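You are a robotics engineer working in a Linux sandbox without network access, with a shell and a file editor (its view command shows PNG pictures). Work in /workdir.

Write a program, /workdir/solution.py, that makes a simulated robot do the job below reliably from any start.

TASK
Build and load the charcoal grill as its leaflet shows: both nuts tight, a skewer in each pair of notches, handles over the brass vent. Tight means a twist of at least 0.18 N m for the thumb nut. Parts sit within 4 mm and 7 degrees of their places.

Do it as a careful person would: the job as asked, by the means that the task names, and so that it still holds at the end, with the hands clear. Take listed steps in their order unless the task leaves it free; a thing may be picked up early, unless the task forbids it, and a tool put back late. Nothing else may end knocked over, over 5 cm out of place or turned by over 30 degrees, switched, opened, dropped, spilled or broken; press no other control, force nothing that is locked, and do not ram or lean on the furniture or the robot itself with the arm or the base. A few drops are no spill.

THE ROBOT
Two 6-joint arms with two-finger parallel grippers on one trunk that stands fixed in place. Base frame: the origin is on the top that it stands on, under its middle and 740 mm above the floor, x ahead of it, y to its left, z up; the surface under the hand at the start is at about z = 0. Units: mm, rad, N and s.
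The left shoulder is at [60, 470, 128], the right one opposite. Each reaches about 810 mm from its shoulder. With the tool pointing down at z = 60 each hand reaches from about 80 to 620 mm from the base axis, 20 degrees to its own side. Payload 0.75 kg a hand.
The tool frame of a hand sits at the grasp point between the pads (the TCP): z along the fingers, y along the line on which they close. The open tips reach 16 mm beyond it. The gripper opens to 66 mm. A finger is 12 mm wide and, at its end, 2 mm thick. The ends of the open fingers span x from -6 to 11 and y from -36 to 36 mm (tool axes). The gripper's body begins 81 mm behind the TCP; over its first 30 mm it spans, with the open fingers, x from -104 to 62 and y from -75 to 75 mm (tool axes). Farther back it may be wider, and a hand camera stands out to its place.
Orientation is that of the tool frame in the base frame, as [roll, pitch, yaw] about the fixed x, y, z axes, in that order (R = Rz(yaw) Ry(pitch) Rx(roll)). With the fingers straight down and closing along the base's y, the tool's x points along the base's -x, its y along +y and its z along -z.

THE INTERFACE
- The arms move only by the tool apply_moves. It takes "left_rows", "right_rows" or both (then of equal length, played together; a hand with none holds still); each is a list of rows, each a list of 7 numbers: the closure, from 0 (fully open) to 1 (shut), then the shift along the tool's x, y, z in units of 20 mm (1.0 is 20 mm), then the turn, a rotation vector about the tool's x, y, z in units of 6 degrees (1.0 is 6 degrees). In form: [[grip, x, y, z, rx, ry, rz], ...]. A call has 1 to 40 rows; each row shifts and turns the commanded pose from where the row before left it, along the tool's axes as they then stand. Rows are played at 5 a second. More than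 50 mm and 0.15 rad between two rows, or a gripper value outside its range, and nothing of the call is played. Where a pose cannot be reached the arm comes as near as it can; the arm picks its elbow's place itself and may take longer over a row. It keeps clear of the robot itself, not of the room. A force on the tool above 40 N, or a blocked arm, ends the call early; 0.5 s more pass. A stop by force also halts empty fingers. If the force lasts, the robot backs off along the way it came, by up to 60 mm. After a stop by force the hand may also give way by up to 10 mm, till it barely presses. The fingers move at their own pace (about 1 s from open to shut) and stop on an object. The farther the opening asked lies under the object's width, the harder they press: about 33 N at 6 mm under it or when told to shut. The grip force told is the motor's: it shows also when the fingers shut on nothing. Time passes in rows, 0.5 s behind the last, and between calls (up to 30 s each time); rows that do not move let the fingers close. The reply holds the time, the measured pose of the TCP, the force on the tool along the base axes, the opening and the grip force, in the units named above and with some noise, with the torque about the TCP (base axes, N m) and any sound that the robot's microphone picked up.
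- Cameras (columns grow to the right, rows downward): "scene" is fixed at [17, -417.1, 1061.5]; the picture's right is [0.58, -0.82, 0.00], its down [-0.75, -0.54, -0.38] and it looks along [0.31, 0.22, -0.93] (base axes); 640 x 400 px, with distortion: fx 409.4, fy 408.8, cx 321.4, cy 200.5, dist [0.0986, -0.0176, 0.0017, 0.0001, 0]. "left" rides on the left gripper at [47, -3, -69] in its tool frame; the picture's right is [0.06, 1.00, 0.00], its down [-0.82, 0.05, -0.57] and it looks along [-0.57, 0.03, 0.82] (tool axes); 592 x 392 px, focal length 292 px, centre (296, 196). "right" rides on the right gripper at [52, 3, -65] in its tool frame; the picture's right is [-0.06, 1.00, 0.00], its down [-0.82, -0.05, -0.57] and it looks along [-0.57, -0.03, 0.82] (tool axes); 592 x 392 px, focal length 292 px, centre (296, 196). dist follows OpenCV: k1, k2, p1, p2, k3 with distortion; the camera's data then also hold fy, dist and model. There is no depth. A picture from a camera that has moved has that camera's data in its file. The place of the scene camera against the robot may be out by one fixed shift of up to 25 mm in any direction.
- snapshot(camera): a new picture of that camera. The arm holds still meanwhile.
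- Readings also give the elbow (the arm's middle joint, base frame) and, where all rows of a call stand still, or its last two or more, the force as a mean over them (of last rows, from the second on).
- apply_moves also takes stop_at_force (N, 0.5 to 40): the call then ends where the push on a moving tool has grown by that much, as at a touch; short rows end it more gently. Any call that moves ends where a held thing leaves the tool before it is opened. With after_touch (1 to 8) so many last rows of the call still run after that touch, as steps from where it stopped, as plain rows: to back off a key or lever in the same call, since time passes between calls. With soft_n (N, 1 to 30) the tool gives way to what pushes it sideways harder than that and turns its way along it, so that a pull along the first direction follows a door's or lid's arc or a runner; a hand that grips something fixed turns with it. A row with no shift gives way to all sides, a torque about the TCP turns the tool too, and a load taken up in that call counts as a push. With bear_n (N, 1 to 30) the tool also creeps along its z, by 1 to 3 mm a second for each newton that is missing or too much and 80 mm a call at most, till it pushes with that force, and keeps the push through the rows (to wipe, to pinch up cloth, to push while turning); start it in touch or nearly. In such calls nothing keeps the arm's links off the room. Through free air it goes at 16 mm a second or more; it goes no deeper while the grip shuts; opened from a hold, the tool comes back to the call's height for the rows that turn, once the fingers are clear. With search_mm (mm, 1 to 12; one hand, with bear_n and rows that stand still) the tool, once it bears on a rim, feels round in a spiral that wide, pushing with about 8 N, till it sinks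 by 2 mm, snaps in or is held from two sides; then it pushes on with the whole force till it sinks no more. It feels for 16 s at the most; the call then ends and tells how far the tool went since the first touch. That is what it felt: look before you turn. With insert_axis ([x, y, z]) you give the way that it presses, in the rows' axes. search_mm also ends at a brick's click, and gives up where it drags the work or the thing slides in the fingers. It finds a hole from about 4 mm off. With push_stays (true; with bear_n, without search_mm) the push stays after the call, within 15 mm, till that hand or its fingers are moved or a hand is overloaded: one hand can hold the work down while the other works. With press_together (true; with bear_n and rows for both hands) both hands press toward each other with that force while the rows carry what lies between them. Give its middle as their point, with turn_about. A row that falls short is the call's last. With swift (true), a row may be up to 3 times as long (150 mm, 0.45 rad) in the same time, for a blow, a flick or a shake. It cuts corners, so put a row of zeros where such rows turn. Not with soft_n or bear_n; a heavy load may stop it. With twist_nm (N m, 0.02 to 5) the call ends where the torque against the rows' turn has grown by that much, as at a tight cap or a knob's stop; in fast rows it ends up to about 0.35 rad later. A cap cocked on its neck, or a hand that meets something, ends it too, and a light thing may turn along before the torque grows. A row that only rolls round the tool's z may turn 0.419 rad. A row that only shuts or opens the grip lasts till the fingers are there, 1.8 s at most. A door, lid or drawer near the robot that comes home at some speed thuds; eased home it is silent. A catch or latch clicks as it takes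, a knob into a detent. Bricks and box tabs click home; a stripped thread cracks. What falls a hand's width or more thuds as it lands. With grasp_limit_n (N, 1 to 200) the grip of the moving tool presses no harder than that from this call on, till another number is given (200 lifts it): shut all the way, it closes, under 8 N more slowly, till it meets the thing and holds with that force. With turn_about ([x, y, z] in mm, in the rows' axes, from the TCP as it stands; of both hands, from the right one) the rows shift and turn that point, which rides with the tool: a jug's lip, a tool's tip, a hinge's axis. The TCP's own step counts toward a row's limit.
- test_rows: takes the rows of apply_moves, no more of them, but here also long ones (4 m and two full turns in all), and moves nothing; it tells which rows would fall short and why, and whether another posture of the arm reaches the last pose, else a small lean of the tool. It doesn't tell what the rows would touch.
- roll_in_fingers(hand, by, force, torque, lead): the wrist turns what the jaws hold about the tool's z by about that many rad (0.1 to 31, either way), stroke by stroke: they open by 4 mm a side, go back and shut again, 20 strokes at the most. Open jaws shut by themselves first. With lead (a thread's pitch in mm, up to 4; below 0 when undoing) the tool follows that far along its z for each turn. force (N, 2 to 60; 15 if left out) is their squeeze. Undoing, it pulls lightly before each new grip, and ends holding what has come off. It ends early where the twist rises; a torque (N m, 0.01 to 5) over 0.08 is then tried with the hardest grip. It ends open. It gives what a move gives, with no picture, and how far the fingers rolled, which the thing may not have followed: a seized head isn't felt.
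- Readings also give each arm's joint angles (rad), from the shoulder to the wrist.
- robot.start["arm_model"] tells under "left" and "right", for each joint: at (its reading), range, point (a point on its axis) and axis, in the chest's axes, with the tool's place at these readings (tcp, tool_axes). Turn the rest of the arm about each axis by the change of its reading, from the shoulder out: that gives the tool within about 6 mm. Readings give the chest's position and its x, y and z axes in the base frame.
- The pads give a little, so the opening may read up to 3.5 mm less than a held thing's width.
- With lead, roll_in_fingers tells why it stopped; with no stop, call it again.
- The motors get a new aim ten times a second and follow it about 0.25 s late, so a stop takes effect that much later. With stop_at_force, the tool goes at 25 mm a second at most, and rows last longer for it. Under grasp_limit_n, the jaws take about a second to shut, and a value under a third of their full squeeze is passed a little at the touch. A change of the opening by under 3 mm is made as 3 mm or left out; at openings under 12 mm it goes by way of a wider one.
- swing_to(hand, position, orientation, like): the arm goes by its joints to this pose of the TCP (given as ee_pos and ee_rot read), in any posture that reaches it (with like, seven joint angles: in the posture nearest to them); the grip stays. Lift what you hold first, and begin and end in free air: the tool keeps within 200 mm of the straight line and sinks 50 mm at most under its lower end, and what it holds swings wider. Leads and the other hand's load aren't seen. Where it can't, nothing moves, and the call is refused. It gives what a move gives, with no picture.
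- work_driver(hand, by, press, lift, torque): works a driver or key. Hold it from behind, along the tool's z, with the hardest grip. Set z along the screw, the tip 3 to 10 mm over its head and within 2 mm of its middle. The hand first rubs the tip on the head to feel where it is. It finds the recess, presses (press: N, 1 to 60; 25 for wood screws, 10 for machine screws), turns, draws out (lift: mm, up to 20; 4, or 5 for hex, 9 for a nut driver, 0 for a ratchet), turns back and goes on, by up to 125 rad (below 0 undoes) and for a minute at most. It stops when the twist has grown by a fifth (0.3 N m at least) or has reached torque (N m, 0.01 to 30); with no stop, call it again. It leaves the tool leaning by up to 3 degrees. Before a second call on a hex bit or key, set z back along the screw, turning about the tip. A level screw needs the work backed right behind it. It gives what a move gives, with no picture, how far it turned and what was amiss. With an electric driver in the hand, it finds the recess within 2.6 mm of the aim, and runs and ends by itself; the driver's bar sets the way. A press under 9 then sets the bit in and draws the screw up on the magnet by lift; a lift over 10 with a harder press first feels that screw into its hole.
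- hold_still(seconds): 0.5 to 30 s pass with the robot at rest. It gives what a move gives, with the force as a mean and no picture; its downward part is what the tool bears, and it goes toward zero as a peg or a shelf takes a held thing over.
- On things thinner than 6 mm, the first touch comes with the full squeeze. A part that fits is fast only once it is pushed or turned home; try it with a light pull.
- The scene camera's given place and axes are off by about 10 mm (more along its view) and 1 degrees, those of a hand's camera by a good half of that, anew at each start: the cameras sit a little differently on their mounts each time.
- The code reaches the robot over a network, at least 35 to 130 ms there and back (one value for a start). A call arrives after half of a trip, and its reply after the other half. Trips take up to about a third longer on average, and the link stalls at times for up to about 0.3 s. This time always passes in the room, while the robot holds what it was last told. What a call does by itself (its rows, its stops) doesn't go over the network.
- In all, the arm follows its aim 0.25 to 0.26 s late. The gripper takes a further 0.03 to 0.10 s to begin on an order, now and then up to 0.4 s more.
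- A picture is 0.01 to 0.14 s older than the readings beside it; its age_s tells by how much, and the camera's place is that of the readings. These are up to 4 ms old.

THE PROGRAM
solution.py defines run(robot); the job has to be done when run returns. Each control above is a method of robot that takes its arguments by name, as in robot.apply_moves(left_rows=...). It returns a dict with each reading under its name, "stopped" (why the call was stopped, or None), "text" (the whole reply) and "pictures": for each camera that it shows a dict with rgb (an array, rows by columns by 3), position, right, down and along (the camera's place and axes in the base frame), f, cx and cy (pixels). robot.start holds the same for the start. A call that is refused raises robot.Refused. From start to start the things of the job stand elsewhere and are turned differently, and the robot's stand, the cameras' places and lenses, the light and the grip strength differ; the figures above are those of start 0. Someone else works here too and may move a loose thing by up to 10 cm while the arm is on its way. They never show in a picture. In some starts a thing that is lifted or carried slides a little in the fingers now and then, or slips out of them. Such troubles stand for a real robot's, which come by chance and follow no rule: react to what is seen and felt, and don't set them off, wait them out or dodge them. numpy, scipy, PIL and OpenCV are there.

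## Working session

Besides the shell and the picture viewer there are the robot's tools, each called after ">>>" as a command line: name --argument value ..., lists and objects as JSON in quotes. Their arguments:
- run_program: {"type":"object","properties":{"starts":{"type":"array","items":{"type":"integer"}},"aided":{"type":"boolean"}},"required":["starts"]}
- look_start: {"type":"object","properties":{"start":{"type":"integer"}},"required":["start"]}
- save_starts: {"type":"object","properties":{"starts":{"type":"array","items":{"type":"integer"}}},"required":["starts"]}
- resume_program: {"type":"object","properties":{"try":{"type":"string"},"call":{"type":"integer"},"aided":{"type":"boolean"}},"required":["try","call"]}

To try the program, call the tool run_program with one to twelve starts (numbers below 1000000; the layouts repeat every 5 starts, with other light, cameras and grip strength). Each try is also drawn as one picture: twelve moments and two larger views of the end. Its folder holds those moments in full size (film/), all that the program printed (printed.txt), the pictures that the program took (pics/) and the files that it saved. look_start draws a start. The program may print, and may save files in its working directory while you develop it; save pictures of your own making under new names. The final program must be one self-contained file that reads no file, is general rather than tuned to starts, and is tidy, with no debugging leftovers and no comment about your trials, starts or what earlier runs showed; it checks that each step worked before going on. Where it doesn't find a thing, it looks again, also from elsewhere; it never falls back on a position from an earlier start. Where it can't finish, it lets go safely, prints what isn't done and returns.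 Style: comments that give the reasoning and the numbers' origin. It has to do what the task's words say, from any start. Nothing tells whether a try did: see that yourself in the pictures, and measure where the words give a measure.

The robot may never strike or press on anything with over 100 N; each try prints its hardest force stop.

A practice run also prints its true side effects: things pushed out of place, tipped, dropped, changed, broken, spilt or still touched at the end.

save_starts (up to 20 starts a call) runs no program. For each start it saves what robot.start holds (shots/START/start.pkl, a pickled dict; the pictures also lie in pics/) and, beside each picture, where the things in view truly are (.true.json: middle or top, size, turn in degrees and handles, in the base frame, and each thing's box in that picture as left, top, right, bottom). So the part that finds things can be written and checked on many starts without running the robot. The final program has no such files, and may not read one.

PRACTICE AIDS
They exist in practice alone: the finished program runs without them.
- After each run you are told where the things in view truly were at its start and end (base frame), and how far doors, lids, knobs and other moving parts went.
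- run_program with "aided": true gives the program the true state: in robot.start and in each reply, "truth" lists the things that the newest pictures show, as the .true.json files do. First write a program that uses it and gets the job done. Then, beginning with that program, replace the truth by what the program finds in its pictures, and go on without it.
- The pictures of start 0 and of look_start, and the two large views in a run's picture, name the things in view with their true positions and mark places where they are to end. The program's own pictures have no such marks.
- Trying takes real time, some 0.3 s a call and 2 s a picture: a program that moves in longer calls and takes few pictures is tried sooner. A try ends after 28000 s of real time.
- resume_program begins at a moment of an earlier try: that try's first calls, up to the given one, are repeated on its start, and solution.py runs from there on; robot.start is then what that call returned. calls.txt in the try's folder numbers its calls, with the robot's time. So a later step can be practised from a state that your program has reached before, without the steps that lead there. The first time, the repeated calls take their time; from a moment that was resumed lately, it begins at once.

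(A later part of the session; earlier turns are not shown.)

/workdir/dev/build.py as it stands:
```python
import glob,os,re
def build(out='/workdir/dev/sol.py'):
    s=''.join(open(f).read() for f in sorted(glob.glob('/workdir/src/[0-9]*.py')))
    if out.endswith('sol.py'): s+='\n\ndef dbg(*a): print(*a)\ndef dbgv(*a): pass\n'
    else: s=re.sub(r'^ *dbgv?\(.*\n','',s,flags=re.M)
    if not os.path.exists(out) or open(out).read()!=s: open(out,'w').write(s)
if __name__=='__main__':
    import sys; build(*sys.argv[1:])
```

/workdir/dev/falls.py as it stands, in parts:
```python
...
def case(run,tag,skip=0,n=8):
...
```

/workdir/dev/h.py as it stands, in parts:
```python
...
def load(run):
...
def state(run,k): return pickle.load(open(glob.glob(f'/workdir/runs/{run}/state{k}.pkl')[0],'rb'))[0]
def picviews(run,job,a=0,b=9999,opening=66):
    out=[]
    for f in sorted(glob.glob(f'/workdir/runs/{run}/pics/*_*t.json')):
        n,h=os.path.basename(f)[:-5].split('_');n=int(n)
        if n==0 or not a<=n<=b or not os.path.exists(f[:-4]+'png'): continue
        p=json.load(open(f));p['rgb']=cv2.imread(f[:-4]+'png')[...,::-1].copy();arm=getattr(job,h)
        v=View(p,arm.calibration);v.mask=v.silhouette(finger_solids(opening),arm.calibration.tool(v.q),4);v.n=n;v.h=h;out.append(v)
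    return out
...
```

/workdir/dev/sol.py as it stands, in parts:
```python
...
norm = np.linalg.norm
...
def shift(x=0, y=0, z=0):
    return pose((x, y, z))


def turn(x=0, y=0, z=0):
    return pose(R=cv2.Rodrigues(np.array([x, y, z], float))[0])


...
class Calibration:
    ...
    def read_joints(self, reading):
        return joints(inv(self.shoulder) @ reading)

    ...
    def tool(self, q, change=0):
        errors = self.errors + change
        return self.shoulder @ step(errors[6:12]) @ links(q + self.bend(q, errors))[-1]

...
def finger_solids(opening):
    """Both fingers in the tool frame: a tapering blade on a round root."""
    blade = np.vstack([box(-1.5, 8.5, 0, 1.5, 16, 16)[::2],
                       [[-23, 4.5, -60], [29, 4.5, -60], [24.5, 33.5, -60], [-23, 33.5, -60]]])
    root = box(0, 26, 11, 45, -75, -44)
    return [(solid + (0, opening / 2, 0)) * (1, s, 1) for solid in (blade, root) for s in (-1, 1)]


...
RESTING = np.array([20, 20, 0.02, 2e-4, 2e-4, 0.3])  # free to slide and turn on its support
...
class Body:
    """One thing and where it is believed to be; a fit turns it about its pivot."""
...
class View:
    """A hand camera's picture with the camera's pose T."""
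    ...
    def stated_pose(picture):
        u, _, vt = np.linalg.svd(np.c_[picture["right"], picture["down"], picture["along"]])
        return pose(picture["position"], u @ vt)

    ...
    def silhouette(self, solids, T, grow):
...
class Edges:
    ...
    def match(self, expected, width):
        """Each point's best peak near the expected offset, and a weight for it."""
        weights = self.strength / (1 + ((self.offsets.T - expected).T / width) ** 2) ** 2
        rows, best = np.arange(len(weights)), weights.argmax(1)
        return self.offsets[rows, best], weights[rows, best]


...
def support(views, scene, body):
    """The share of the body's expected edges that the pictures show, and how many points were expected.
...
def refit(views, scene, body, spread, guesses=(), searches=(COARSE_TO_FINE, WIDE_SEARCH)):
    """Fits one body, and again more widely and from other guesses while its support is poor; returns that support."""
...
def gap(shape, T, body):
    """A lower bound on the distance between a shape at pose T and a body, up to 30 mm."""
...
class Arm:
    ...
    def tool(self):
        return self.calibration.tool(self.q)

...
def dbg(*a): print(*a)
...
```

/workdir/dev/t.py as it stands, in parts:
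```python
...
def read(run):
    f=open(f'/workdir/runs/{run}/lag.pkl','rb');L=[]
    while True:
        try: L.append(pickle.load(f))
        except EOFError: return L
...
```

```bash
cd /workdir && cat dev/log.sh; bash dev/log.sh 071_start64 570 690 | cut -c1-330 | head -70
```

```text
#!/bin/bash
# usage: log.sh run [from] [to]  (no glide lines)
grep -v -e glide -e '^  *[~^]' -e '^    [a-z]' /workdir/runs/$1/dbg.txt | awk -v a=${2:-0} -v b=${3:-99999} '($1+0>=a && $1+0<=b) || $1+0==0' | sed -e 's/  */ /g' -e 's/\([0-9]\.[0-9][0-9]\)[0-9]*/\1/g' | cut -c1-${W:-200}
570 hold clamp [-0. -0. 0. 0. 0. 0.] 0.82 0.89 54.6
578 grill [ 0.1 0.4 -0. -0. -0. -0. ] 0.68
578 placed clamp [-0.4 -0.6 0.3 -0.5 0.4 0.1] 0.87
578 == STEP 12 nut t 1162.5 real 1444 cpu 87
578 grip right 46 [15. 0.] [0. 0. 3.]
583 check nut [ 0.2 0.2 0. -0. 0. 0. ] [('nut', 0.88, 38.0), ('nut', 0.88, 75.0), ('skewer', 0.6, 208.0), ('skewer', 0.7, 162.0)]
585 check nut [-0.2 -0.1 0. 0. 0. -0. ] [('nut', 0.0, 0.0), ('nut', 0.88, 74.0), ('skewer', 0.19, 83.0), ('skewer', 0.22, 133.0)]
588 TRUTH differs skewer [ 299. -405. 15.] yaw -92.0 tilt 0 46
594 searching ['skewer'] [ 296.4 -405.5 14.1]
594 skewer [(0.86, 0.49), (0.37, 0.35), (0.27, 0.26), (0.17, 0.12)]
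594 found skewer [ 311.6 -405.8 4.5] -2.35
594 TROUBLE a skewer was not where it had been
599 grip right 46 [15. 0.] [0. 0. 3.]
603 check nut [ 0. -0.1 0. -0. 0. -0. ] [('nut', 0.9, 37.0), ('nut', 0.88, 75.0), ('skewer', 0.54, 208.0), ('skewer', 0.71, 159.0)]
605 check nut [-0. 0.1 0. 0. 0. -0. ] [('nut', 0.0, 0.0), ('nut', 0.89, 75.0), ('skewer', 0.21, 83.0), ('skewer', 0.3, 129.0)]
614 searching ['skewer'] [ 296.6 -405.2 15. ]
614 skewer [(0.8, 0.4), (0.29, 0.28), (0.37, 0.23), (0.27, 0.15), (0.23, 0.14)]
614 found skewer [ 311.5 -405.3 4.9] -2.11
614 TROUBLE a skewer was not where it had been
619 grip right 46 [15. 0.] [0. 0. 3.]
623 check nut [ 0.1 -0.2 0. -0. 0. 0. ] [('nut', 0.88, 37.0), ('nut', 0.88, 74.0), ('skewer', 0.57, 209.0), ('skewer', 0.59, 162.0)]
625 check nut [-0. 0.2 0. 0. 0. -0. ] [('nut', 0.0, 0.0), ('nut', 0.93, 75.0), ('skewer', 0.18, 84.0), ('skewer', 0.28, 129.0)]
634 searching ['skewer'] [ 294.8 -451.1 13.8]
634 skewer [(0.81, 0.47), (0.33, 0.36), (0.29, 0.29), (0.18, 0.13)]
634 found skewer [ 310.4 -450.8 5.2] -2.28
634 TROUBLE a skewer was not where it had been
639 grip right 46 [15. 0.] [0. 0. 3.]
643 check nut [ 0.2 -0.1 0. 0. 0. -0. ] [('nut', 0.88, 38.0), ('nut', 0.87, 75.0), ('skewer', 0.65, 161.0), ('skewer', 0.78, 208.0)]
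645 check nut [-0.3 0. 0. 0. 0. -0. ] [('nut', 0.0, 0.0), ('nut', 0.92, 74.0), ('skewer', 0.25, 130.0), ('skewer', 0.27, 80.0)]
654 searching ['skewer'] [ 296.5 -404.8 15.4]
654 skewer [(0.76, 0.38), (0.33, 0.3), (0.31, 0.24), (0.28, 0.15), (0.24, 0.15)]
654 found skewer [ 312.5 -406.2 3.7] -2.47
654 TROUBLE a skewer was not where it had been
659 grip right 46 [15. 0.] [0. 0. 3.]
663 check nut [ 0.3 -0.1 0. 0. 0. -0. ] [('nut', 0.9, 38.0), ('nut', 0.88, 75.0), ('skewer', 0.75, 208.0), ('skewer', 0.76, 162.0)]
665 check nut [-0.2 0.2 0. 0. 0. -0. ] [('nut', 0.0, 0.0), ('nut', 0.78, 75.0), ('skewer', 0.25, 79.0), ('skewer', 0.26, 131.0)]
674 searching ['skewer'] [ 297.5 -405.6 14.2]
674 skewer [(0.77, 0.31), (0.34, 0.26), (0.25, 0.2), (0.26, 0.13), (0.19, 0.12)]
674 found skewer [ 311.6 -405.3 5.1] -2.21
674 TROUBLE a skewer was not where it had been
679 grip right 46 [15. 0.] [0. 0. 3.]
683 check nut [ 0. 0. 0. 0. 0. -0.] [('nut', 0.83, 39.0), ('nut', 0.91, 75.0), ('skewer', 0.78, 209.0), ('skewer', 0.66, 161.0)]
685 check nut [ 0. -0.2 0. 0. 0. 0. ] [('nut', 0.0, 0.0), ('nut', 0.91, 75.0), ('skewer', 0.39, 82.0), ('skewer', 0.39, 128.0)]
687 gripped nut 25.2
689 hold nut [-0. -0.2 2. -0.1 0.1 -0. ] 0.61 0.85 25.2
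```

```bash
cd /workdir && cat dev/show.py; ls runs/071_start64/v | grep -E '^05(8|9)' | head; python dev/show.py 071_start64 0583_check 0585_check 2>&1 | tail -3
```

```text
import sys,glob,cv2,numpy as np
run=sys.argv[1];ims=[]
for t in sys.argv[2:]:
    r=run
    if ':' in t: r,t=t.split(':')
    ims.append(cv2.imread(sorted(glob.glob(f'/workdir/runs/{r}/v/*{t}*.jpg'))[0]))
c=2 if len(ims)>1 else 1;h,w=ims[0].shape[:2]
W=np.zeros((h*((len(ims)+c-1)//c),w*c,3),np.uint8)
for k,i in enumerate(ims): W[k//c*h:k//c*h+h,k%c*w:k%c*w+w]=i
cv2.imwrite('/workdir/v/a.png',W)
0583_check.jpg
0583_check.pkl
0585_check.jpg
0585_check.pkl
0594_search0.jpg
0594_search0.pkl
0594_search1.jpg
0594_search1.pkl
0594_search2.jpg
0594_search2.pkl
```

```bash
cd /workdir && cat src/40_view.py
```

```text
# ---------------------------------------------------------------- measuring in pictures

FIXED = np.array([1e-3] * 3 + [1e-6] * 3)
RESTING = np.array([20, 20, 0.02, 2e-4, 2e-4, 0.3])  # free to slide and turn on its support
ROUGHLY = np.array([20, 20, 2, 0.002, 0.002, 0.3])  # likewise, with the support's height in doubt
TUMBLED = np.repeat((3, 0.1), 3)


class Body:
    """One thing and where it is believed to be; a fit turns it about its pivot."""

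    def __init__(self, kind, T, pivot=np.eye(4), shape=None):
        self.kind, self.shape, self.T, self.pivot = kind, shape or SHAPES[kind], T, pivot

    @property
    def toppled(self):
        """Whether it lies on its side on the table."""
        return abs(self.T[2, 1]) > 0.85 and carry(self.T, self.shape.centre)[2] < 20

    @property
    def with_room(self):
        """The space that has to be free for the hands to get at it."""
        return Body("room for hands", self.T) if self.toppled and "brick" in self.kind else self

    def moved(self, d):
        return self.T @ self.pivot @ step(d) @ inv(self.pivot)


class View:
    """A hand camera's picture with the camera's pose T."""

    def __init__(self, picture, calibration):
        self.rgb, self.f = np.asarray(picture["rgb"]), picture["f"]
        self.centre = np.array([picture["cx"] - 0.5, picture["cy"]])  # in array indices
        self.calibration = calibration
        self.q = calibration.read_joints(self.stated_pose(picture) @ inv(calibration.mount))
        self.T = calibration.camera(self.q)
        self.image = cv2.GaussianBlur(self.rgb.astype(np.float32), (0, 0), 0.7)
        self.mask = np.zeros(self.rgb.shape[:2], np.uint8)

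    @staticmethod
    def stated_pose(picture):
        u, _, vt = np.linalg.svd(np.c_[picture["right"], picture["down"], picture["along"]])
        return pose(picture["position"], u @ vt)

    def pixels(self, seen):
        return seen[..., :2] / np.maximum(seen[..., 2:], 1) * self.f + self.centre

    def project(self, points):
        return self.pixels(carry(inv(self.T), points))

    def clear(self, uv, border=3, mask=None):
        """Which pixels lie in the picture and are not masked."""
        mask = self.mask if mask is None else mask
        ok = ((uv > border) & (uv < np.array(mask.shape[::-1]) - 1 - border)).all(-1)
        column, row = uv[ok].round().astype(int).T
        ok[ok] = mask[row, column] == 0
        return ok

    def silhouette(self, solids, T, grow):
        mask = np.zeros_like(self.mask)
        for corners in solids:
            seen = carry(inv(self.T) @ T, corners)
            ahead, behind = seen[seen[:, 2] > 5], seen[seen[:, 2] <= 5]
            if len(ahead):
                cuts = [a + (b - a) * (a[2] - 5) / (a[2] - b[2]) for a in ahead for b in behind]
                outline = self.pixels(np.vstack([ahead, *cuts])).round().astype(np.int32)
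                cv2.fillConvexPoly(mask, cv2.convexHull(outline), 1)
        return cv2.dilate(mask, np.ones((2 * grow + 1,) * 2, np.uint8))

    def visible(self, body, scene):
        """Indices of the body's edge points that this picture should show."""
        shape, eye = body.shape, carry(inv(body.T), self.T[:3, 3])
        rays = unit(shape.points - eye)
        left, right = (rays * shape.left).sum(1) < 0, (rays * shape.right).sum(1) < 0
        seen = carry(inv(self.T) @ body.T, shape.points)
        i = np.nonzero(np.where(shape.smooth, left != right, left | right) & (seen[:, 2] > 25)
                       & (np.abs((rays * shape.along).sum(1)) < 0.97) & self.clear(self.pixels(seen)))[0]
        if len(i):
            i = i[~shape.hides(eye, shape.points[i], -0.05)]
        for other in scene:
            if len(i) and other is not body:
                back = inv(other.T)
                i = i[~other.shape.hides(carry(back, self.T[:3, 3]), carry(back @ body.T, shape.points[i]), 0.3)]
        return i


class Edges:
    """What a picture shows across a body's expected edges, to `reach` pixels either side."""

    def __init__(self, view, body, index, reach):
        self.reach, self.index = reach, index
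        M = inv(view.T) @ body.T
        points = body.shape.points[index]
        seen = carry(M, points)
        uv = view.pixels(seen)
        along = unit(view.pixels(carry(M, points + 0.2 * body.shape.along[index])) - uv)
        across = np.c_[-along[:, 1], along[:, 0]]

        # Contrast in half-pixel steps, averaged over three lines side by side.
        line = uv[:, None] + 0.5 * np.arange(-2 * reach - 1, 2 * reach + 2)[:, None] * across[:, None]
        colour = sum(cv2.remap(view.image, (line + k * along[:, None]).astype(np.float32), None,
                               cv2.INTER_LINEAR, borderMode=cv2.BORDER_REPLICATE) for k in (-1.5, 0, 1.5)) / 3
        change = norm(colour[:, 2:] - colour[:, :-2], axis=2) * view.clear(line[:, 1:-1], 1)
        # Dividing by the root of the brightness evens out dark and bright parts.
        self.contrast = 4.6 * change / np.sqrt(colour[:, 1:-1].mean(2) + 6)

        # Peaks above the grain, placed to a fraction of a pixel by a parabola.
        a, b, c = change[:, :-2], change[:, 1:-1], change[:, 2:]
        peak = (b >= a) & (b > c) & (a > 0) & (c > 0) & (self.contrast[:, 1:-1] > 2.5)
        place = np.arange(1, 4 * reach) + 0.5 * (a - c) / np.minimum(a - 2 * b + c, -1e-6)
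        self.offsets = np.where(peak, place / 2 - reach, 0)
        self.strength = peak * np.minimum(self.contrast[:, 1:-1] / 15, 1)

        # How far each point moves across its edge per step of the body or of the camera.
        slope = np.c_[across, -(across * seen[:, :2]).sum(1) / seen[:, 2]] * view.f / seen[:, 2:]
        self.by_camera = -np.c_[slope, np.cross(seen, slope)]
        slope = slope @ M[:3, :3]
        self.by_body = np.c_[slope, np.cross(points - body.pivot[:3, 3], slope)]

    def match(self, expected, width):
        """Each point's best peak near the expected offset, and a weight for it."""
        weights = self.strength / (1 + ((self.offsets.T - expected).T / width) ** 2) ** 2
        rows, best = np.arange(len(weights)), weights.argmax(1)
        return self.offsets[rows, best], weights[rows, best]


COARSE_TO_FINE = ((7, 3.0), (4, 1.5), (3, 0.7))  # search reach and match width in pixels
WIDE_SEARCH = ((16, 8.0), *COARSE_TO_FINE)
STEADY = np.array([0.3] * 3 + [0.001] * 3)  # what a calibrated camera pose may still be off by


def fit(views, scene, free, landmarks=(), calibrations=(), slack=STEADY, stages=COARSE_TO_FINE):
    """Adjusts poses till the bodies' edges lie on those in the pictures.

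    `free` maps a body to how far it may be off, in its own axes. Landmarks stay put and
    steady the cameras, each of which may differ by `slack` from its calibrated pose. The
    calibrations given are refined along with the bodies.
    """
    spreads = [*free.values(), *[c.SPREAD for c in calibrations]]
    ends = np.cumsum([0] + [len(s) for s in spreads])
    slot = {item: slice(a, b) for item, a, b in zip([*free, *calibrations], ends, ends[1:])}
    stiffness = 1 / np.concatenate([[], *spreads]) ** 2
    anchors = {item: item.T for item in [*free, *views]}
    shown = [[(b, view.visible(b, scene)) for b in [*free, *landmarks]] for view in views]
    for reach, width in stages:
        drift = np.concatenate([[], *[between(anchors[b] @ b.pivot, b.T @ b.pivot) for b in free],
                                *[c.errors for c in calibrations]])
        terms = []
        for view, bodies in zip(views, shown):
            # Each view's unknowns are the shared ones followed by its own camera step.
            tie = np.c_[np.zeros((6, ends[-1])), np.eye(6)]
            if view.calibration in calibrations:
                tie[:, slot[view.calibration]] = -view.calibration.camera_slopes(view.q)
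                anchors[view] = view.calibration.camera(view.q)
            terms.append((tie / slack[:, None], between(view.T, anchors[view]) / slack,
                          [(b, Edges(view, b, i, reach)) for b, i in bodies if len(i)]))
        shared, own = np.zeros(ends[-1]), np.zeros((len(views), 6))
        for _ in range(5):
            H, g, blocks = np.diag(stiffness), -stiffness * drift, []
            for (tie, gap, seen), camera_step in zip(terms, own):
                A, b = tie.T @ tie, tie.T @ gap
                for body, edges in seen:
                    columns, J = np.arange(ends[-1], ends[-1] + 6), edges.by_camera
                    if body in free:
                        columns, J = np.r_[slot[body], columns], np.c_[edges.by_body, J]
                    offsets, weights = edges.match(J @ np.r_[shared, camera_step][columns], width)
                    A[np.ix_(columns, columns)] += J.T * weights @ J
                    b[columns] += J.T @ (weights * offsets)
                block = np.linalg.solve(A[-6:, -6:], np.c_[A[-6:, :-6], b[-6:]])
                H += A[:-6, :-6] - A[:-6, -6:] @ block[:, :-1]
                g += b[:-6] - A[:-6, -6:] @ block[:, -1]
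                blocks.append(block)
            shared = np.linalg.solve(H, g)
            own = [block[:, -1] - block[:, :-1] @ shared for block in blocks]
        for view, camera_step in zip(views, own):
            view.T = view.T @ step(camera_step)
        for body in free:
            body.T = body.moved(shared[slot[body]])
        for calibration in calibrations:
            calibration.errors = calibration.errors + shared[slot[calibration]]


def support(views, scene, body):
    """The share of the body's expected edges that the pictures show, and how many points were expected.

    A thing that has moved lengthwise still fits along most of its length, so the worst
    sixth of it makes up half of the result.
    """
    found, place = [], []
    for view in views:
        index = view.visible(body, scene)
        if len(index):
            found.extend(Edges(view, body, index, 3).match(0, 1.5)[1] > 0.17)
            place.extend(body.shape.points[index, 0])
    if not found:
        return 0.0, 0
    share, sixths = np.mean(found), np.linspace(body.shape.low[0], body.shape.high[0], 7)
    hits, expected = (np.histogram(place, sixths, weights=w)[0] for w in (np.array(found, float), None))
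    return (share + ((hits + 10 * share) / (expected + 10)).min()) / 2, len(found)


def refit(views, scene, body, spread, guesses=(), searches=(COARSE_TO_FINE, WIDE_SEARCH)):
    """Fits one body, and again more widely and from other guesses while its support is poor; returns that support."""
    results = []
    for guess, stages in itertools.product([body.T, *guesses], searches):
        body.T = guess
        fit(views, scene, {body: spread}, slack=FIXED, stages=stages)
        share = support(views, scene, body)[0]
        results.append((share + 0.1 * (not results), share, body.T))  # a later try must do clearly better
        if share > 0.85:
            break
    _, share, body.T = max(results, key=lambda result: result[0])
    return share


def beside(T, *distances):
    """Poses at these distances from T along its own x and y."""
    return [T @ shift(d * x, d * y) for d in distances for x, y in ((0, 1), (0, -1), (1, 0), (-1, 0))]


def calibrate_by_features(views, calibrations):
    """A first calibration that needs no known thing: rays to matching spots must meet."""
    sift, features = cv2.SIFT_create(500, contrastThreshold=0.02), []
    for view in views:
        spots, codes = sift.detectAndCompute(cv2.convertScaleAbs(16 * np.sqrt(view.image.mean(2))), 1 - view.mask)
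        if len(spots) > 1:
            uv = np.array([s.pt for s in spots])
            rays = unit(np.c_[(uv - view.centre) / view.f, np.ones(len(uv))])
            features.append((views.index(view), rays, np.sqrt(codes / codes.sum(1, keepdims=True))))
    pairs = []
    for (a, rays_a, codes_a), (b, rays_b, codes_b) in itertools.combinations(features, 2):
        unlike = 1 - codes_a @ codes_b.T
        best, ranked = unlike.argmin(1), np.partition(unlike, 1, axis=1)
        good = (ranked[:, 0] < 0.55 * ranked[:, 1]) & (unlike.argmin(0)[best] == np.arange(len(best)))
        pairs += [[a, b, *rays_a[k], *rays_b[best[k]]] for k in np.nonzero(good)[0]]
    pairs = np.array(pairs).reshape(-1, 8)
    first, second = pairs[:, :2].astype(int).T

    def misses(errors):
        change = dict(zip(calibrations, errors.reshape(len(calibrations), -1)))
        T = np.array([v.calibration.camera(v.q, change[v.calibration]) for v in views])
        ray_a = np.einsum("nij,nj->ni", T[first, :3, :3], pairs[:, 2:5])
        ray_b = np.einsum("nij,nj->ni", T[second, :3, :3], pairs[:, 5:8])
        baseline = T[second, :3, 3] - T[first, :3, 3]
        plane_a, plane_b = np.cross(baseline, ray_a), np.cross(baseline, ray_b)
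        return views[0].f * (plane_a * ray_b).sum(1) / np.sqrt((plane_a ** 2 + plane_b ** 2).sum(1) + 1e-9)

    spread = np.tile(Calibration.SPREAD, len(calibrations))
    x = np.zeros(len(spread))
    for width in (30, 20, 10, 5, 3, 2, 1.5, 1, 1, 1):
        miss = misses(x * spread)
        if width in (30, 5, 1.5):
            J = np.array([(misses((x + 0.01 * d) * spread) - miss) / 0.01 for d in np.eye(len(x))]).T
        weights = 1 / (width + miss ** 2 / width) ** 2
        x -= np.linalg.solve(J.T * weights @ J + np.eye(len(x)), J.T @ (weights * miss) + x)
    for calibration, change in zip(calibrations, (x * spread).reshape(len(calibrations), -1)):
        calibration.errors = calibration.errors + change
    for view in views:
        view.T = view.calibration.camera(view.q)
```

View /workdir/v/a.png

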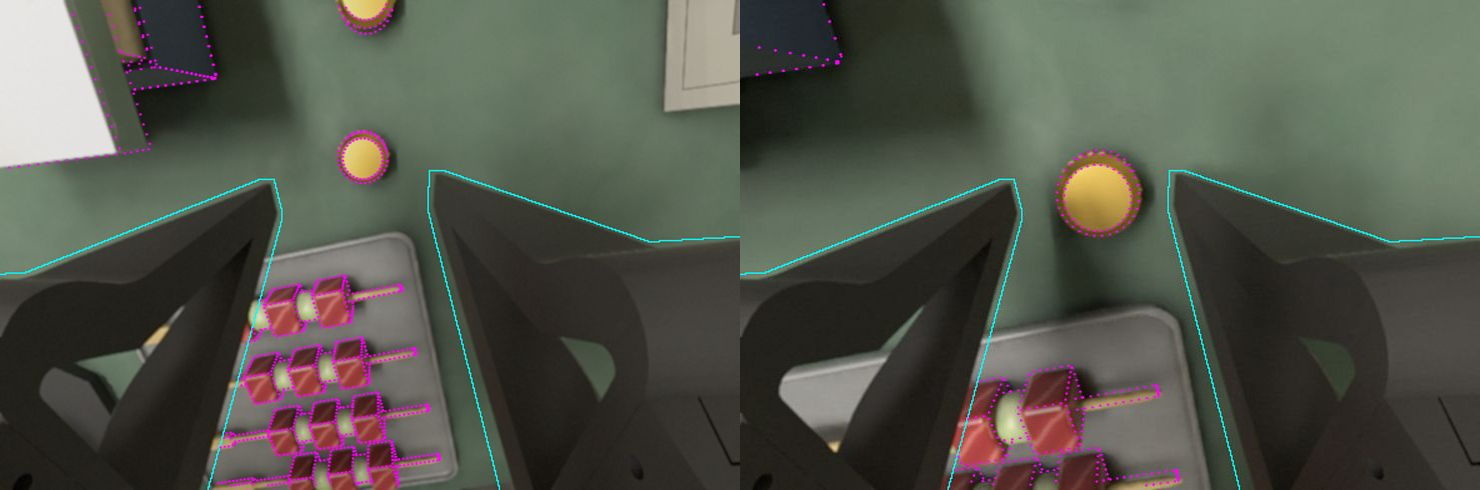

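```bash
cd /workdir && cat dev/h.py; sed -n 1,206p src/60_arm.py
```

```text
import os;os.environ['OMP_NUM_THREADS']=os.environ['OPENBLAS_NUM_THREADS']='1'
import sys,pickle,json,time; sys.path.insert(0,'/workdir/dev')
import build;build.build()
import sol
from sol import *
cv2.setNumThreads(1)
np.set_printoptions(precision=2,suppress=True,linewidth=200)
def reading(o,h): return pose(o[h+'_ee_pos'],Rotation.from_euler('xyz',o[h+'_ee_rot']).as_matrix())
def load(run):
    log=pickle.load(open(f'/workdir/runs/{run}/log.pkl','rb'));s=log[0][2];out=[]
    C={h:Calibration(shift(60,470 if h=='left' else -470,128),inv(reading(s,h))@View.stated_pose(s['pictures'][h])) for h in('right','left')}
    for i,(n,kw,o) in enumerate(log):
        if 'left_ee_pos' in o: last=o
        if n=='snapshot' and kw['camera']!='scene':
            h=kw['camera'];p=o['pictures'][h];p['rgb']=cv2.imread(f'/workdir/runs/{run}/'+p['rgb'])[...,::-1].copy()
            v=View(p,C[h]);v.h=h;v.i=i;v.opening=last[h+'_opening'];out.append(v)
    return out,C,log
NAMES={'grill case':'case','long firebrick':'long brick','short firebrick':'short brick','fire grate':'grate','charcoal log':'log','brick clamp':'clamp','skewer rest':'rest','tuna skewer':'skewer'}
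def tobody(t):
    k=NAMES[t['name']];T=flat(*t['centre'][:2],t['foot_top_z'][0],(t['yaw']+(90 if k in('log','clamp','skewer') else 0))*DEG)
    return Body(k,T@shift(15) if k=='skewer' else T)
def truth(st):
    D={}
    for s in range(st%5,20,5):
        for c in('scene','left','right'):
            for t in json.load(open(f'/workdir/shots/{s}/pics/000_{c}.true.json'))['things']:
                if t['name'] in NAMES: D[(t['name'],*t['centre'])]=t
    B=[]
    for b in map(tobody,D.values()):
        if all(norm(b.T[:3,3]-o.T[:3,3])>10 for o in B):B.append(b)
    return B
def gam(rgb,g=1.3): return np.clip((rgb/255.)**(1/g)*255,0,255).astype(np.uint8)
def draw(v,scene,scale=1.5,g=1.3,only=None):
    im=gam(v.rgb,g);im[(v.mask>0)&(cv2.erode(v.mask,np.ones((3,3)))==0)]=(0,255,255)
    im=cv2.resize(im,None,fx=scale,fy=scale,interpolation=cv2.INTER_CUBIC)
    for b in only or scene:
        i=v.visible(b,scene)
        for u in (v.project(carry(b.T,b.shape.points[i]))+.5)*scale-.5: cv2.circle(im,(int(u[0]*16),int(u[1]*16)),10,(255,0,255),-1,cv2.LINE_AA,4)
    return im
def save(im,f='/workdir/v/a.png'): cv2.imwrite(f,np.ascontiguousarray(im[...,::-1]))
def tile(ims,c=2):
    h=max(i.shape[0] for i in ims);w=max(i.shape[1] for i in ims)
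    W=np.zeros((h*((len(ims)+c-1)//c),w*c,3),np.uint8)
    for k,i in enumerate(ims): W[k//c*h:k//c*h+i.shape[0],k%c*w:k%c*w+i.shape[1]]=i
    return W
def st6(d): return np.r_[d[:3],np.degrees(d[3:])]
def survey(st):
    vs,C,log=load(f'009_start{st}');V=[];D=pickle.load(open(f'/workdir/dev/cal{st}.pkl','rb'))
    for h,n in(('right',28),('left',26)):
        C[h].errors=D['err'][h];V+=[v for v in vs if v.h==h][:n]
    for v in V: v.T=v.calibration.camera(v.q);v.mask=v.silhouette(finger_solids(66),v.calibration.tool(v.q),4)
    return V,C,[Body(*b) for b in D['B']]
def ortho(V,P):
    A=[]
    for v in V:
        uv=v.project(P).astype(np.float32);im=cv2.remap(v.rgb,uv,None,cv2.INTER_LINEAR).astype(np.float16);im[~v.clear(uv)]=np.nan;A.append(im)
    return A
def ticks(im,a0,b1,s,t=50):
    im=np.ascontiguousarray(im)
    for x in np.arange(np.ceil(a0/t)*t,a0+im.shape[1]/s,t):
        cv2.putText(im,str(int(x)),(int((x-a0)*s)-8,12),0,.35,(255,255,0))
        for y in np.arange(np.floor(b1/t)*t,b1-im.shape[0]/s,-t): cv2.circle(im,(int((x-a0)*s),int((b1-y)*s)),1,(255,0,255),-1);cv2.putText(im,str(int(y)),(0,int((b1-y)*s)+4),0,.35,(255,255,0))
    return im
def runviews(run,state=0,n=None):
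    import glob
    job=pickle.load(open(f'/workdir/runs/{run}/state{state}.pkl','rb'))[0];V=[]
    for f in sorted(glob.glob(f'/workdir/runs/{run}/pics/*.png')):
        i,h=os.path.basename(f)[:-4].split('_')[:2]
        if h=='scene' or int(i)==0 or (n and not n(int(i))): continue
        p=json.load(open(f[:-3]+'json'));p['rgb']=cv2.imread(f)[...,::-1].copy()
        v=View(p,getattr(job,h).calibration);v.h=h;v.i=int(i);v.mask=v.silhouette(finger_solids(66),v.calibration.tool(v.q),4);V.append(v)
    return job,V
def dbgview(run,tag,opening=66,side='right'):
    """The view and bodies saved by dbgv."""
    import glob
    D=pickle.load(open(sorted(glob.glob(f'/workdir/runs/{run}/v/*{tag}*.pkl'))[0],'rb'))
    job=pickle.load(open(sorted(glob.glob(f'/workdir/runs/{run}/state*.pkl'))[0],'rb'))[0];best=[]
    for f in glob.glob(f'/workdir/runs/{run}/pics/*.png'):
        h=os.path.basename(f)[:-4].split('_')[1]
        if h=='scene': continue
        p=json.load(open(f[:-3]+'json'));c=getattr(job,h).calibration
        best.append((norm(c.read_joints(View.stated_pose(p)@inv(c.mount))-D['q']),f,p,c))
    _,f,p,c=min(best,key=lambda b:b[0]);p['rgb']=cv2.imread(f)[...,::-1].copy()
    v=View(p,c);v.mask=v.silhouette(finger_solids(opening),c.tool(v.q),4)
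    return v,[Body(*b) for b in D['B']]
import glob
def state(run,k): return pickle.load(open(glob.glob(f'/workdir/runs/{run}/state{k}.pkl')[0],'rb'))[0]
def picviews(run,job,a=0,b=9999,opening=66):
    out=[]
    for f in sorted(glob.glob(f'/workdir/runs/{run}/pics/*_*t.json')):
        n,h=os.path.basename(f)[:-5].split('_');n=int(n)
        if n==0 or not a<=n<=b or not os.path.exists(f[:-4]+'png'): continue
        p=json.load(open(f));p['rgb']=cv2.imread(f[:-4]+'png')[...,::-1].copy();arm=getattr(job,h)
        v=View(p,arm.calibration);v.mask=v.silhouette(finger_solids(opening),arm.calibration.tool(v.q),4);v.n=n;v.h=h;out.append(v)
    return out
def TR(run):
    f=open(f'/workdir/runs/{run}/truth.pkl','rb');L={}
    while 1:
        try:n,t=pickle.load(f);L[n]=t or []
        except EOFError:return L


# ---------------------------------------------------------------- moving one arm

class Trouble(Exception):
    """A step did not work out."""


@functools.lru_cache(maxsize=None)
def hand_shape(opening):
    """Fingers, slide bar, camera, bracket and wrist in the tool frame."""
    return Shape(finger_solids(opening) + [box(-25, 25, -75, 75, -115, -81), box(25, 64, -25, 25, -115, -64),
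                                           box(-104, -25, -35, 35, -150, -93), box(-40, 40, -40, 40, -230, -115)], 8)


class Arm:
    """One arm, moved by where its tool truly is to be."""

    def __init__(self, robot, side):
        self.robot, self.side, self.outward = robot, side, 1 if side == "left" else -1
        reading = self.reading(robot.start)
        mount = inv(reading) @ View.stated_pose(robot.start["pictures"][side])
        self.calibration = Calibration(shift(60, 470 * self.outward, 128), mount)
        self.aim, self.aim_known = reading, False  # the commanded pose, in the readings' terms
        self.closure, self.at_ease = 0.0, True
        self.elbow_room = np.inf  # from the shoulder to a wall beside it
        self.learnt_lag = np.zeros((2, 6))  # per joint, for turning down and up
        self.held, self.hold = None, None  # the part in the fingers and its pose in the tool frame
        self.origin = None  # where that part was taken from
        self.note(robot.start)

    def reading(self, reply):
        return pose(reply[self.side + "_ee_pos"], Rotation.from_euler("xyz", reply[self.side + "_ee_rot"]).as_matrix())

    def note(self, reply):
        self.q = self.calibration.read_joints(self.reading(reply))
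        self.opening, self.angles = reply[self.side + "_opening"], reply[self.side + "_joint angles"]
        if self.held:
            self.held.T = self.tool @ self.hold

    @property
    def tool(self):
        return self.calibration.tool(self.q)

    @property
    def lost_hold(self):
        return bool(self.held) and self.opening < PARTS[self.held.kind].width / 4

    def joints_for(self, T):
        return self.calibration.joints_for(T)

    def leeway(self, q):
        """The room that a posture leaves, in mm: for the elbow before a wall's sill, and for the
        joints (50 mm to the rad) before limits that lie a little inside their ranges."""
        elbow_out = self.outward * (300 * np.sin(q[1]) + 27) * np.sin(q[0]) + 24 * abs(np.cos(q[0])) + 87
        spare = np.minimum(q - (-2, -0.9, 0.62, -2.5, 0.3, -2.9), (2, 1.15, 2.9, 2.5, 2.1, 2.9) - q)
        return min(self.elbow_room - elbow_out, 50 * spare.min())

    def reaches(self, T, leeway=0):
        return self.leeway(self.joints_for(T)) > leeway

    def lag(self, q, ways):
        """How far the aim must lead each joint for it to reach q, turning in these ways (-1 to 1).

        Shoulder and elbow sag by 2.7 mrad per N m. Friction holds every joint back by a few
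        mrad more; what these figures miss is learnt from the readings.
        """
        torques = weight_torques(q, PARTS[self.held.kind].mass if self.held else 0)
        friction = np.array([1.7, 4.5 + 1.25 * abs(torques[1]), 8, 2, 4, 2]) / 1000
        down, up = self.learnt_lag
        return ways * friction - torques * [0, 0.0027, 0.0027, 0, 0, 0] + down + (up - down) * (1 + ways) / 2

    def row(self, d=np.zeros(6)):
        return [self.closure, *(d / np.repeat((20, 6 * DEG), 3)).tolist()]

    def apply(self, rows, **options):
        """Plays rows; returns why the robot stopped early, if it did."""
        for k in range(0, len(rows), 40):
            reply = self.robot.apply_moves(**{self.side + "_rows": rows[k:k + 40]}, **options)
            self.note(reply)
            if "arm leant on" in reply["text"] and self.leeway(self.q) > -6:
                self.elbow_room -= 8
            if reply["stopped"]:
                self.aim, self.aim_known, self.at_ease = self.reading(reply), False, False
                return reply["stopped"]
        return None

    def play(self, aims, still=0):
        """Leads the aim through these postures, in rows that keep under the limits for a row."""
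        poses = [self.aim]
        for q in aims:
            start = self.calibration.read_joints(poses[-1])
            for count in itertools.count(1):
                leg = [self.calibration.read_pose(p) for p in np.linspace(start, q, count + 1)]
                if all(norm(d[:3]) < 35 and norm(d[3:]) < 0.13 for d in map(between, leg, leg[1:])):
                    break
            poses += leg[1:]
        poses += poses[-1:] * still
        self.aim, self.at_ease = poses[-1], False
        stopped = self.apply([self.row(d) for d in map(between, poses, poses[1:])])
        if self.lost_hold:
            raise Trouble(f"a {self.held.kind} slipped out of the fingers")
        if stopped:
            raise Trouble(f"the {self.side} arm was {stopped}")

    def spin(self, to, lead=0.0, **options):
        """Turns the last joint alone to an angle, advancing by `lead` a turn; returns why it stopped early."""
        angle = to - self.calibration.read_joints(self.aim)[5]
        advance, roll = np.array([[0, 0, lead / (2 * np.pi), 0, 0, 0], [0, 0, 0, 0, 0, 1]]) * angle
        count = int(abs(angle) / 0.3) + 1
        self.aim = self.aim @ step(advance + roll)
        return self.apply([self.row(advance)] * bool(lead) + [self.row(roll / count)] * count, **options)

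    def neutral_aim(self):
        """The aim at which the arm stays where it is without pushing on anything."""
        return self.calibration.read_pose(self.q + self.lag(self.q, 0))

    def reset_aim(self):
        """Sets the commanded pose outright: the robot doesn't tell it, and a sum of many rows drifts."""
        self.aim = self.neutral_aim()
        self.note(self.robot.swing_to(hand=self.side, position=self.aim[:3, 3].tolist(), like=list(self.angles),
                                      orientation=Rotation.from_matrix(self.aim[:3, :3]).as_euler("xyz").tolist()))
        self.aim_known = True

    def swing(self, postures):
        """Goes through the postures by the joints, in free air."""
        if not self.aim_known:
            self.reset_aim()
        self.play([q + self.lag(q, np.sign(q - before)) for before, q in zip([self.q, *postures], postures)], still=2)

    def glide(self, *poses, pace=10, learn=False):
        """Moves the tool straight from pose to pose at up to `pace` mm a row; returns how far off it ends.

        The soft joints overshoot a jerk, so each leg first takes up their friction, and the last one ends slowly.
        """
        if not all(self.reaches(T, -8) for T in poses):
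            raise Trouble(f"the {self.side} arm can't reach there")
        q, aims = self.q, [self.calibration.read_joints(self.aim)]
        for start, end in zip([self.tool, *poses], poses):
            way = between(start, end)
            left = length = max(norm(way[:3]), 100 * norm(way[3:]), 0.1)
            while left:
                after = max(left - pace, 0.4 * left * (end is poses[-1] and left > 0.7))
                before, q = q, self.joints_for(start @ step(way * (1 - after / length)))
                ways = np.clip((q - before) * length / (left - after) / 0.002, -1, 1)
                if left == length:
                    aims += list(np.linspace(aims[-1], before + self.lag(before, ways), 3)[1:])
                aims.append(q + self.lag(q, ways))
                left = after
        self.play(aims[1:], still=1)
        miss = norm((self.tool - poses[-1])[:3, 3])
        if learn and self.aim_known and miss < 6:  # a greater miss comes from a touch
            share = 0.18 + 0.1 * np.outer((-1, 1), ways)
            self.learnt_lag = np.clip(self.learnt_lag + share * (q - self.q), -0.008, 0.008)
            dbg('LAG', self.side, self.held and self.held.kind, self.q, ways, self.calibration.read_joints(self.aim), length)
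        dbg('   glide', (self.tool[:3, 3] - poses[-1][:3, 3]).round(1), np.degrees(between(poses[-1], self.tool)[3:]).round(1), ((q - self.q) * 1000).round(1), ways.round())
        return miss

    def settle(self, T, tolerance=0.7):
        """Comes down to T through free air, and again from above while the readings lie beside it."""
        self.glide(T, learn=True)
        for _ in range(3):
            if norm((self.tool[:3, 3] - T[:3, 3]) * (1, 1, 0.5)) > tolerance:
                self.glide(shift(z=6) @ T, T, learn=True)

    def feel_down(self, distance):
        """Goes on down after a descent, in short steps; False as soon as the tool lags behind.

        No joint turns back meanwhile, so friction stays as it is and only a touch adds to the lag.
        """
        lag = 0
        for _ in range(round(distance / 1.5)):
            start = self.tool
            change = self.joints_for(shift(z=-1.5) @ start) - self.joints_for(start)
            self.play([self.calibration.read_joints(self.aim) + change])
            lag = max(0, lag + 1.5 + (self.tool - start)[2, 3])
            dbg('    feel', (self.tool - start)[:3, 3], round(lag, 1))
            if lag > 2:  # from 3.5 mm on a clamp tips in the fingers
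                return False
        return True

    def set_fingers(self, opening, squeeze=200):
        """Works the fingers, first easing the arm so that it neither sinks nor springs aside."""
        before = self.aim
        if not self.at_ease:
            self.aim, self.at_ease = self.neutral_aim(), True
        easing = self.row(between(before, self.aim))
        self.closure = float(np.clip(1 - opening / 66, 0, 1))
        self.apply([easing, self.row(), self.row()], grasp_limit_n=squeeze)

    def wait(self, seconds):
        self.note(self.robot.hold_still(seconds=seconds))

    def twist(self):
        """Turns the nut between the fingers on a little; True if it bears the twist asked for."""
        reply = self.robot.roll_in_fingers(hand=self.side, by=2.0, force=40, lead=PITCH, torque=TWIST)
        self.note(reply)
        self.aim, self.aim_known, self.at_ease = self.neutral_aim(), False, True
        self.set_fingers(46)
        slipping = re.search(r"slip, at about ([0-9.]+)", reply["text"])
        return "rose to the torque" in reply["text"] or bool(slipping) and float(slipping[1]) >= 0.2

    def look(self):
        view = View(self.robot.snapshot(camera=self.side)["pictures"][self.side], self.calibration)
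        view.mask = view.silhouette(finger_solids(self.opening), self.calibration.tool(view.q), 4)
        return view
```

```bash
cd /workdir && cat > dev/gn.py <<'E'
from h import *
import re
rng=np.random.default_rng(1)
A=[];B=[]
for run in sys.argv[1:]:
    op={};o=66
    for l in open(f'/workdir/runs/{run}/dbg.txt'):
        m=re.match(r'(\d+) +grip \w+ (\d+)',l)
        if m:o=int(m[2])
        m=re.match(r'(\d+) +check',l)
        if m: op[int(m[1])]=o
    job=state(run,0);V=picviews(run,job)
    for n,o in op.items():
        D=pickle.load(open(f'/workdir/runs/{run}/v/{n:04d}_check.pkl','rb'))
        v=min(V,key=lambda v:norm(v.q-D['q']));v.mask=v.silhouette(finger_solids(o),v.calibration.tool(v.q),4)
        S=[Body(*b) for b in D['B']];case=[b for b in S if b.kind=='case'][0]
        for b in S:
            if norm((b.T-case.T)[:2,3])<140 and b.T[2,3]>8 or b is case: continue
            others=[x for x in S if x is not b]
            for fake in (0,1):
                c=Body(b.kind,shift(*(fake*rng.uniform(20,100)*turn(z=rng.uniform(0,7))[:2,0]))@b.T)
                if fake and any(gap(c.shape,c.T,x)<0 for x in others): continue
                if norm((v.T-c.T)[:2,3])>=220: continue
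                s,k=support([v],others,c)
                if k<=60: continue
                if s>=0.3 and not fake: continue
                r=[refit([v],others,Body(c.kind,c.T),sp) for sp in (RESTING/10,np.array([2,2,1.5,.01,.01,.03]))]
                (B if fake else A).append((s,k,*r))
                if not fake: print(run,n,b.kind,round(s,2),k,np.round(r,2),round(norm((v.T-b.T)[:3,3])),flush=True)
B=np.array(B);print(len(B));print(np.percentile(B,[50,80,90,95,98],axis=0))
E
(python dev/gn.py 071_start{55,56,57,58,60} > /tmp/g1 2>&1 & python dev/gn.py 071_start{61,62,63,64,69} > /tmp/g2 2>&1; wait); cat /tmp/g1 /tmp/g2 | cut -c1-100 | head -120
```

```text
Shell command timed out.
Tool interaction exceeded 880.0 seconds.
```

```bash

```

```text
(no output)
```

```bash
cd /workdir; pkill -f gn.py; free -m; cat /tmp/g1 /tmp/g2 | cut -c1-100 | head -70
```

```text
               total        used        free      shared  buff/cache   available
Mem:            3984         288        3779          13          80        3695
Swap:              0           0           0
071_start61 366 log 0.0 91 [0. 0.] 117
```

```bash
cd /workdir && python - <<'E'
s=open('dev/gn.py').read()
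s=s.replace("V=picviews(run,job)","V=[(f,json.load(open(f)),getattr(job,f[:-5].split('_')[-1]).calibration) for f in sorted(glob.glob(f'/workdir/runs/{run}/pics/*_*t.json'))];V=[(c.read_joints(View.stated_pose(p)@inv(c.mount)),f,p,c) for f,p,c in V]")
s=s.replace("v=min(V,key=lambda v:norm(v.q-D['q']));","_,f,p,c=min(V,key=lambda v:norm(v[0]-D['q']));v=View(dict(p,rgb=cv2.imread(f[:-4]+'png')[...,::-1].copy()),c);")
open('dev/gn.py','w').write(s)
E
(timeout 500 python dev/gn.py 071_start{55,56,57,58,60} > /tmp/g1 2>&1 & timeout 500 python dev/gn.py 071_start{61,62,63,64,69} > /tmp/g2 2>&1; wait); cat /tmp/g1 /tmp/g2 | cut -c1-100 | head -120
```

```text
071_start57 415 log 0.1 91 [0.26 0.24] 125
071_start58 225 long brick 0.04 67 [0.07 0.07] 189
071_start60 72 long brick 0.28 87 [0.53 0.95] 186
071_start60 535 clamp 0.01 134 [0.05 0.05] 126
304
[[  0.01 128.     0.09   0.09]
 [  0.08 181.4    0.25   0.26]
 [  0.15 219.4    0.31   0.37]
 [  0.19 290.1    0.38   0.5 ]
 [  0.28 403.64   0.44   0.66]]
071_start61 366 log 0.0 91 [0. 0.] 117
071_start63 454 log 0.02 76 [0.01 0.01] 121
071_start64 248 clamp 0.29 114 [0.81 0.78] 236
071_start64 585 skewer 0.19 83 [0.64 0.6 ] 203
071_start64 585 skewer 0.21 131 [0.56 0.56] 173
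071_start64 605 skewer 0.21 83 [0.62 0.59] 203
071_start64 605 skewer 0.3 129 [0.57 0.56] 172
071_start64 625 skewer 0.18 84 [0.58 0.57] 203
071_start64 625 skewer 0.28 129 [0.57 0.57] 172
071_start64 645 skewer 0.25 130 [0.54 0.57] 172
071_start64 645 skewer 0.27 80 [0.64 0.6 ] 201
071_start64 665 skewer 0.25 79 [0.65 0.62] 201
071_start64 665 skewer 0.26 131 [0.61 0.58] 173
071_start64 1145 skewer 0.29 70 [0.36 0.58] 184
316
[[  0.02 133.5    0.09   0.09]
 [  0.11 198.     0.24   0.25]
 [  0.16 250.5    0.32   0.33]
 [  0.22 309.     0.38   0.4 ]
 [  0.28 393.4    0.44   0.55]]
```

```bash
cd /workdir && W=260 bash dev/log.sh 071_start64 689 1000 | grep -v TRUTH | head -120
```

```text
689 hold nut [-0. -0.2 2. -0.1 0.1 -0. ] 0.61 0.85 25.2
692 hold nut [ 0. 0. -0. -0. 0. 0.] 0.82 0.85 25.2
692 sight [ 0.2 -0.9 -0. -0. 0. 0. ] (0.84, 218)
694 hold nut [ 0. -0. -0. -0. 0. 0.] 0.86 0.83 25.2
695 led in [-0.3 -0.2 7. 0. 0. 0. ]
696 lowered 0 0 -0.13 [-0.4 -0.1 -0.1 -0. -0. -0. ] 25.0
697 hold nut [-0.5 -0.2 -2.1 0. 4.7 0. ] 0.15 0.66 25.0
701 nut [125.3 -0.6 103. ] 5.63 0 (1.0, 73)
710 stroke 2.69 24.4 [ 1.8 1.9 15.8] False
714 stroke 2.69 24.6 [ 1.7 1.4 16. ] False
718 stroke 2.69 24.6 [ 1.8 1.7 16.5] False
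721 nut [125.6 -0.2 100.7] 3.39 0 (0.78, 86)
728 !! apply_moves ['stopped in row 18 (right hand): the torque grew by the amount asked; the commanded pose is now the measured one']
728 stroke 1.79 25.4 [ 1. 1.8 16.6] True
731 !! roll_in_fingers ['fingers rolled: 2.00', 'strokes: 2']
734 nut [125.5 -0.5 99.7] 2.33 0 (0.81, 84)
742 !! apply_moves ['stopped in row 15 (right hand): the torque grew by the amount asked; the commanded pose is now the measured one']
742 stroke 0.94 25.2 [ 0.8 1.5 16.9] True
745 !! roll_in_fingers ['fingers rolled: 2.00', 'strokes: 2']
748 nut [125.2 -0.1 99. ] 1.65 0 (0.81, 85)
756 stroke 2.69 25.0 [ 1.7 2. 18.5] False
759 nut [125.5 0.1 97.8] 0.45 0 (0.82, 86)
767 !! apply_moves ['stopped in row 7 (right hand): the held thing left the tool; the commanded pose is now the measured one']
767 stroke -1.04 0.0 [ 12.7 -12.5 22.5] True
770 !! roll_in_fingers ['fingers rolled: 0.0', 'strokes: 0', 'stopped: the jaws are shut, and hold nothing']
773 nut [125.2 -0.3 97.6] 0.23 0 (0.86, 72)
781 !! apply_moves ['stopped in row 13 (right hand): the torque grew by the amount asked; the commanded pose is now the measured one']
781 stroke 0.46 25.4 [ 1.1 1.2 19.9] True
784 !! roll_in_fingers ['fingers rolled: 0.19', 'strokes: 2', 'stopped: the twist at the wrist rose to the torque asked for']
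787 nut [125.5 -0.4 97.5] 0.20 1 (0.81, 85)
795 !! roll_in_fingers ['fingers rolled: 0.0', 'strokes: 0', 'stopped: the grip shut on nothing']
798 nut [125. -0.4 97. ] -0.37 0 (0.94, 85)
806 !! apply_moves ['stopped in row 3 (right hand): the torque grew by the amount asked; the commanded pose is now the measured one']
806 stroke -2.63 24.8 [ 4.4 1.1 20. ] True
809 !! roll_in_fingers ['fingers rolled: 0.20', 'strokes: 2', 'stopped: the twist at the wrist rose to the torque asked for']
812 nut [125.3 -0.5 97.2] -0.09 1 (0.74, 77)
819 !! roll_in_fingers ['fingers rolled: 0.0', 'strokes: 0', 'stopped: the jaws are shut, and hold nothing']
822 nut [125.2 -0.5 97.5] 0.12 0 (0.78, 85)
830 stroke 2.69 0.0 [ 17. -23.6 17.2] False
838 grill [-7.8 -4.4 0. 0. -0. -2.2] 0.46
842 grill [-7.6 -4.3 0. 0. -0. -2.2] 0.45
846 grill [-8.4 -6. -0. 0. -0. -3.1] 0.57
846 nut [124.9 -0.6 97.7] 0.34 0 (0.90, 428)
854 !! apply_moves ['stopped in row 4 (right hand): the torque grew by the amount asked; the commanded pose is now the measured one']
854 stroke -2.55 22.5 [ 8.8 1.7 18.7] True
857 !! roll_in_fingers ['fingers rolled: 2.00', 'strokes: 2']
860 nut [125.2 -0.5 97.2] -0.08 0 (0.79, 78)
868 !! apply_moves ['stopped in row 3 (right hand): the torque grew by the amount asked; the commanded pose is now the measured one']
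868 stroke -2.62 24.8 [ 1.5 1.1 19.6] True
871 !! roll_in_fingers ['fingers rolled: 0.38', 'strokes: 2', 'stopped: the twist at the wrist rose to the torque asked for']
873 TROUBLE a nut does not get tight
880 nut [125. -0.8 97.4] 0.13 0 (0.82, 76)
888 !! apply_moves ['stopped in row 3 (right hand): the torque grew by the amount asked; the commanded pose is now the measured one']
888 stroke -2.64 24.8 [ 2.1 0.8 19.3] True
891 !! roll_in_fingers ['fingers rolled: 0.36', 'strokes: 2', 'stopped: the twist at the wrist rose to the torque asked for']
894 nut [125. -0.6 97.5] 0.23 1 (0.79, 77)
901 !! roll_in_fingers ['fingers rolled: 0.36', 'strokes: 2', 'stopped: the twist at the wrist rose to the torque asked for']
904 nut [125.1 -0.7 97.4] 0.11 2 (0.74, 80)
904 clamp [ 244.6 -256.5 82.3]
910 grill [-0.2 -0.4 -0. 0. 0. -0.1] 0.56
910 clamp [-1. 1. -0. 0. -0. 4.5]
910 == STEP 13 nut t 1909.5 real 2498 cpu 137
910 grip right 46 [-0. 0.] [0. 0. 3.]
914 check nut [ 0.2 0.2 0. -0. -0. -0.1] [('nut', 0.86, 85.0)]
916 check nut [ 0.1 -0.2 0. 0. -0. -0. ] [('nut', 0.71, 85.0)]
918 gripped nut 24.1
920 hold nut [ 0.1 0. 1. -0.1 0.7 0. ] 0.59 0.81 24.1
923 hold nut [ 0. 0. 0. -0. -0. 0.] 0.72 0.72 24.1
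923 sight [ 0.4 -0.2 -0. -0. -0. -0.3] (0.67, 126)
925 hold nut [ 0. 0. -0. 0. -0. 0.] 0.66 0.63 24.1
926 led in [-0.4 0.1 6.6 0. -0. 0. ]
927 lowered 0 0 -0.80 [-0.1 -0. -0.8 0. -0. -0. ] 24.1
928 hold nut [-0. 0. 0. -0. -0. -0.] 0.7 0.71 24.1
932 nut [-125. 0. 103.4] 6.09 0 (0.76, 86)
939 stroke 2.68 24.1 [-0. 0.4 14.7] False
943 stroke 2.69 25.2 [ 0.2 0.4 15. ] False
947 stroke 2.68 24.1 [-0.1 1.1 15.1] False
950 nut [-124.7 0.1 101.2] 3.83 0 (0.72, 85)
957 stroke 2.68 25.2 [-0.1 -0.6 14.7] False
961 stroke 2.68 24.1 [ 0. 1. 16.3] False
965 stroke 2.68 25.2 [-0.1 0.5 16.8] False
968 nut [-124.7 -0.1 98.7] 1.37 0 (0.72, 85)
976 !! apply_moves ['stopped in row 18 (right hand): the torque grew by the amount asked; the commanded pose is now the measured one']
976 stroke 1.94 24.1 [ 0.9 -0.9 15.8] True
979 !! roll_in_fingers ['fingers rolled: 2.00', 'strokes: 2']
982 nut [-125. -0.1 97.7] 0.39 0 (0.68, 86)
991 !! apply_moves ['stopped in row 3 (right hand): the torque grew by the amount asked; the commanded pose is now the measured one']
991 stroke -2.65 25.0 [-1.3 -0.7 16.9] True
994 !! roll_in_fingers ['fingers rolled: 0.22', 'strokes: 2', 'stopped: the twist at the wrist rose to the torque asked for']
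997 nut [-124.9 -0.3 97.2] -0.15 1 (0.78, 86)
```

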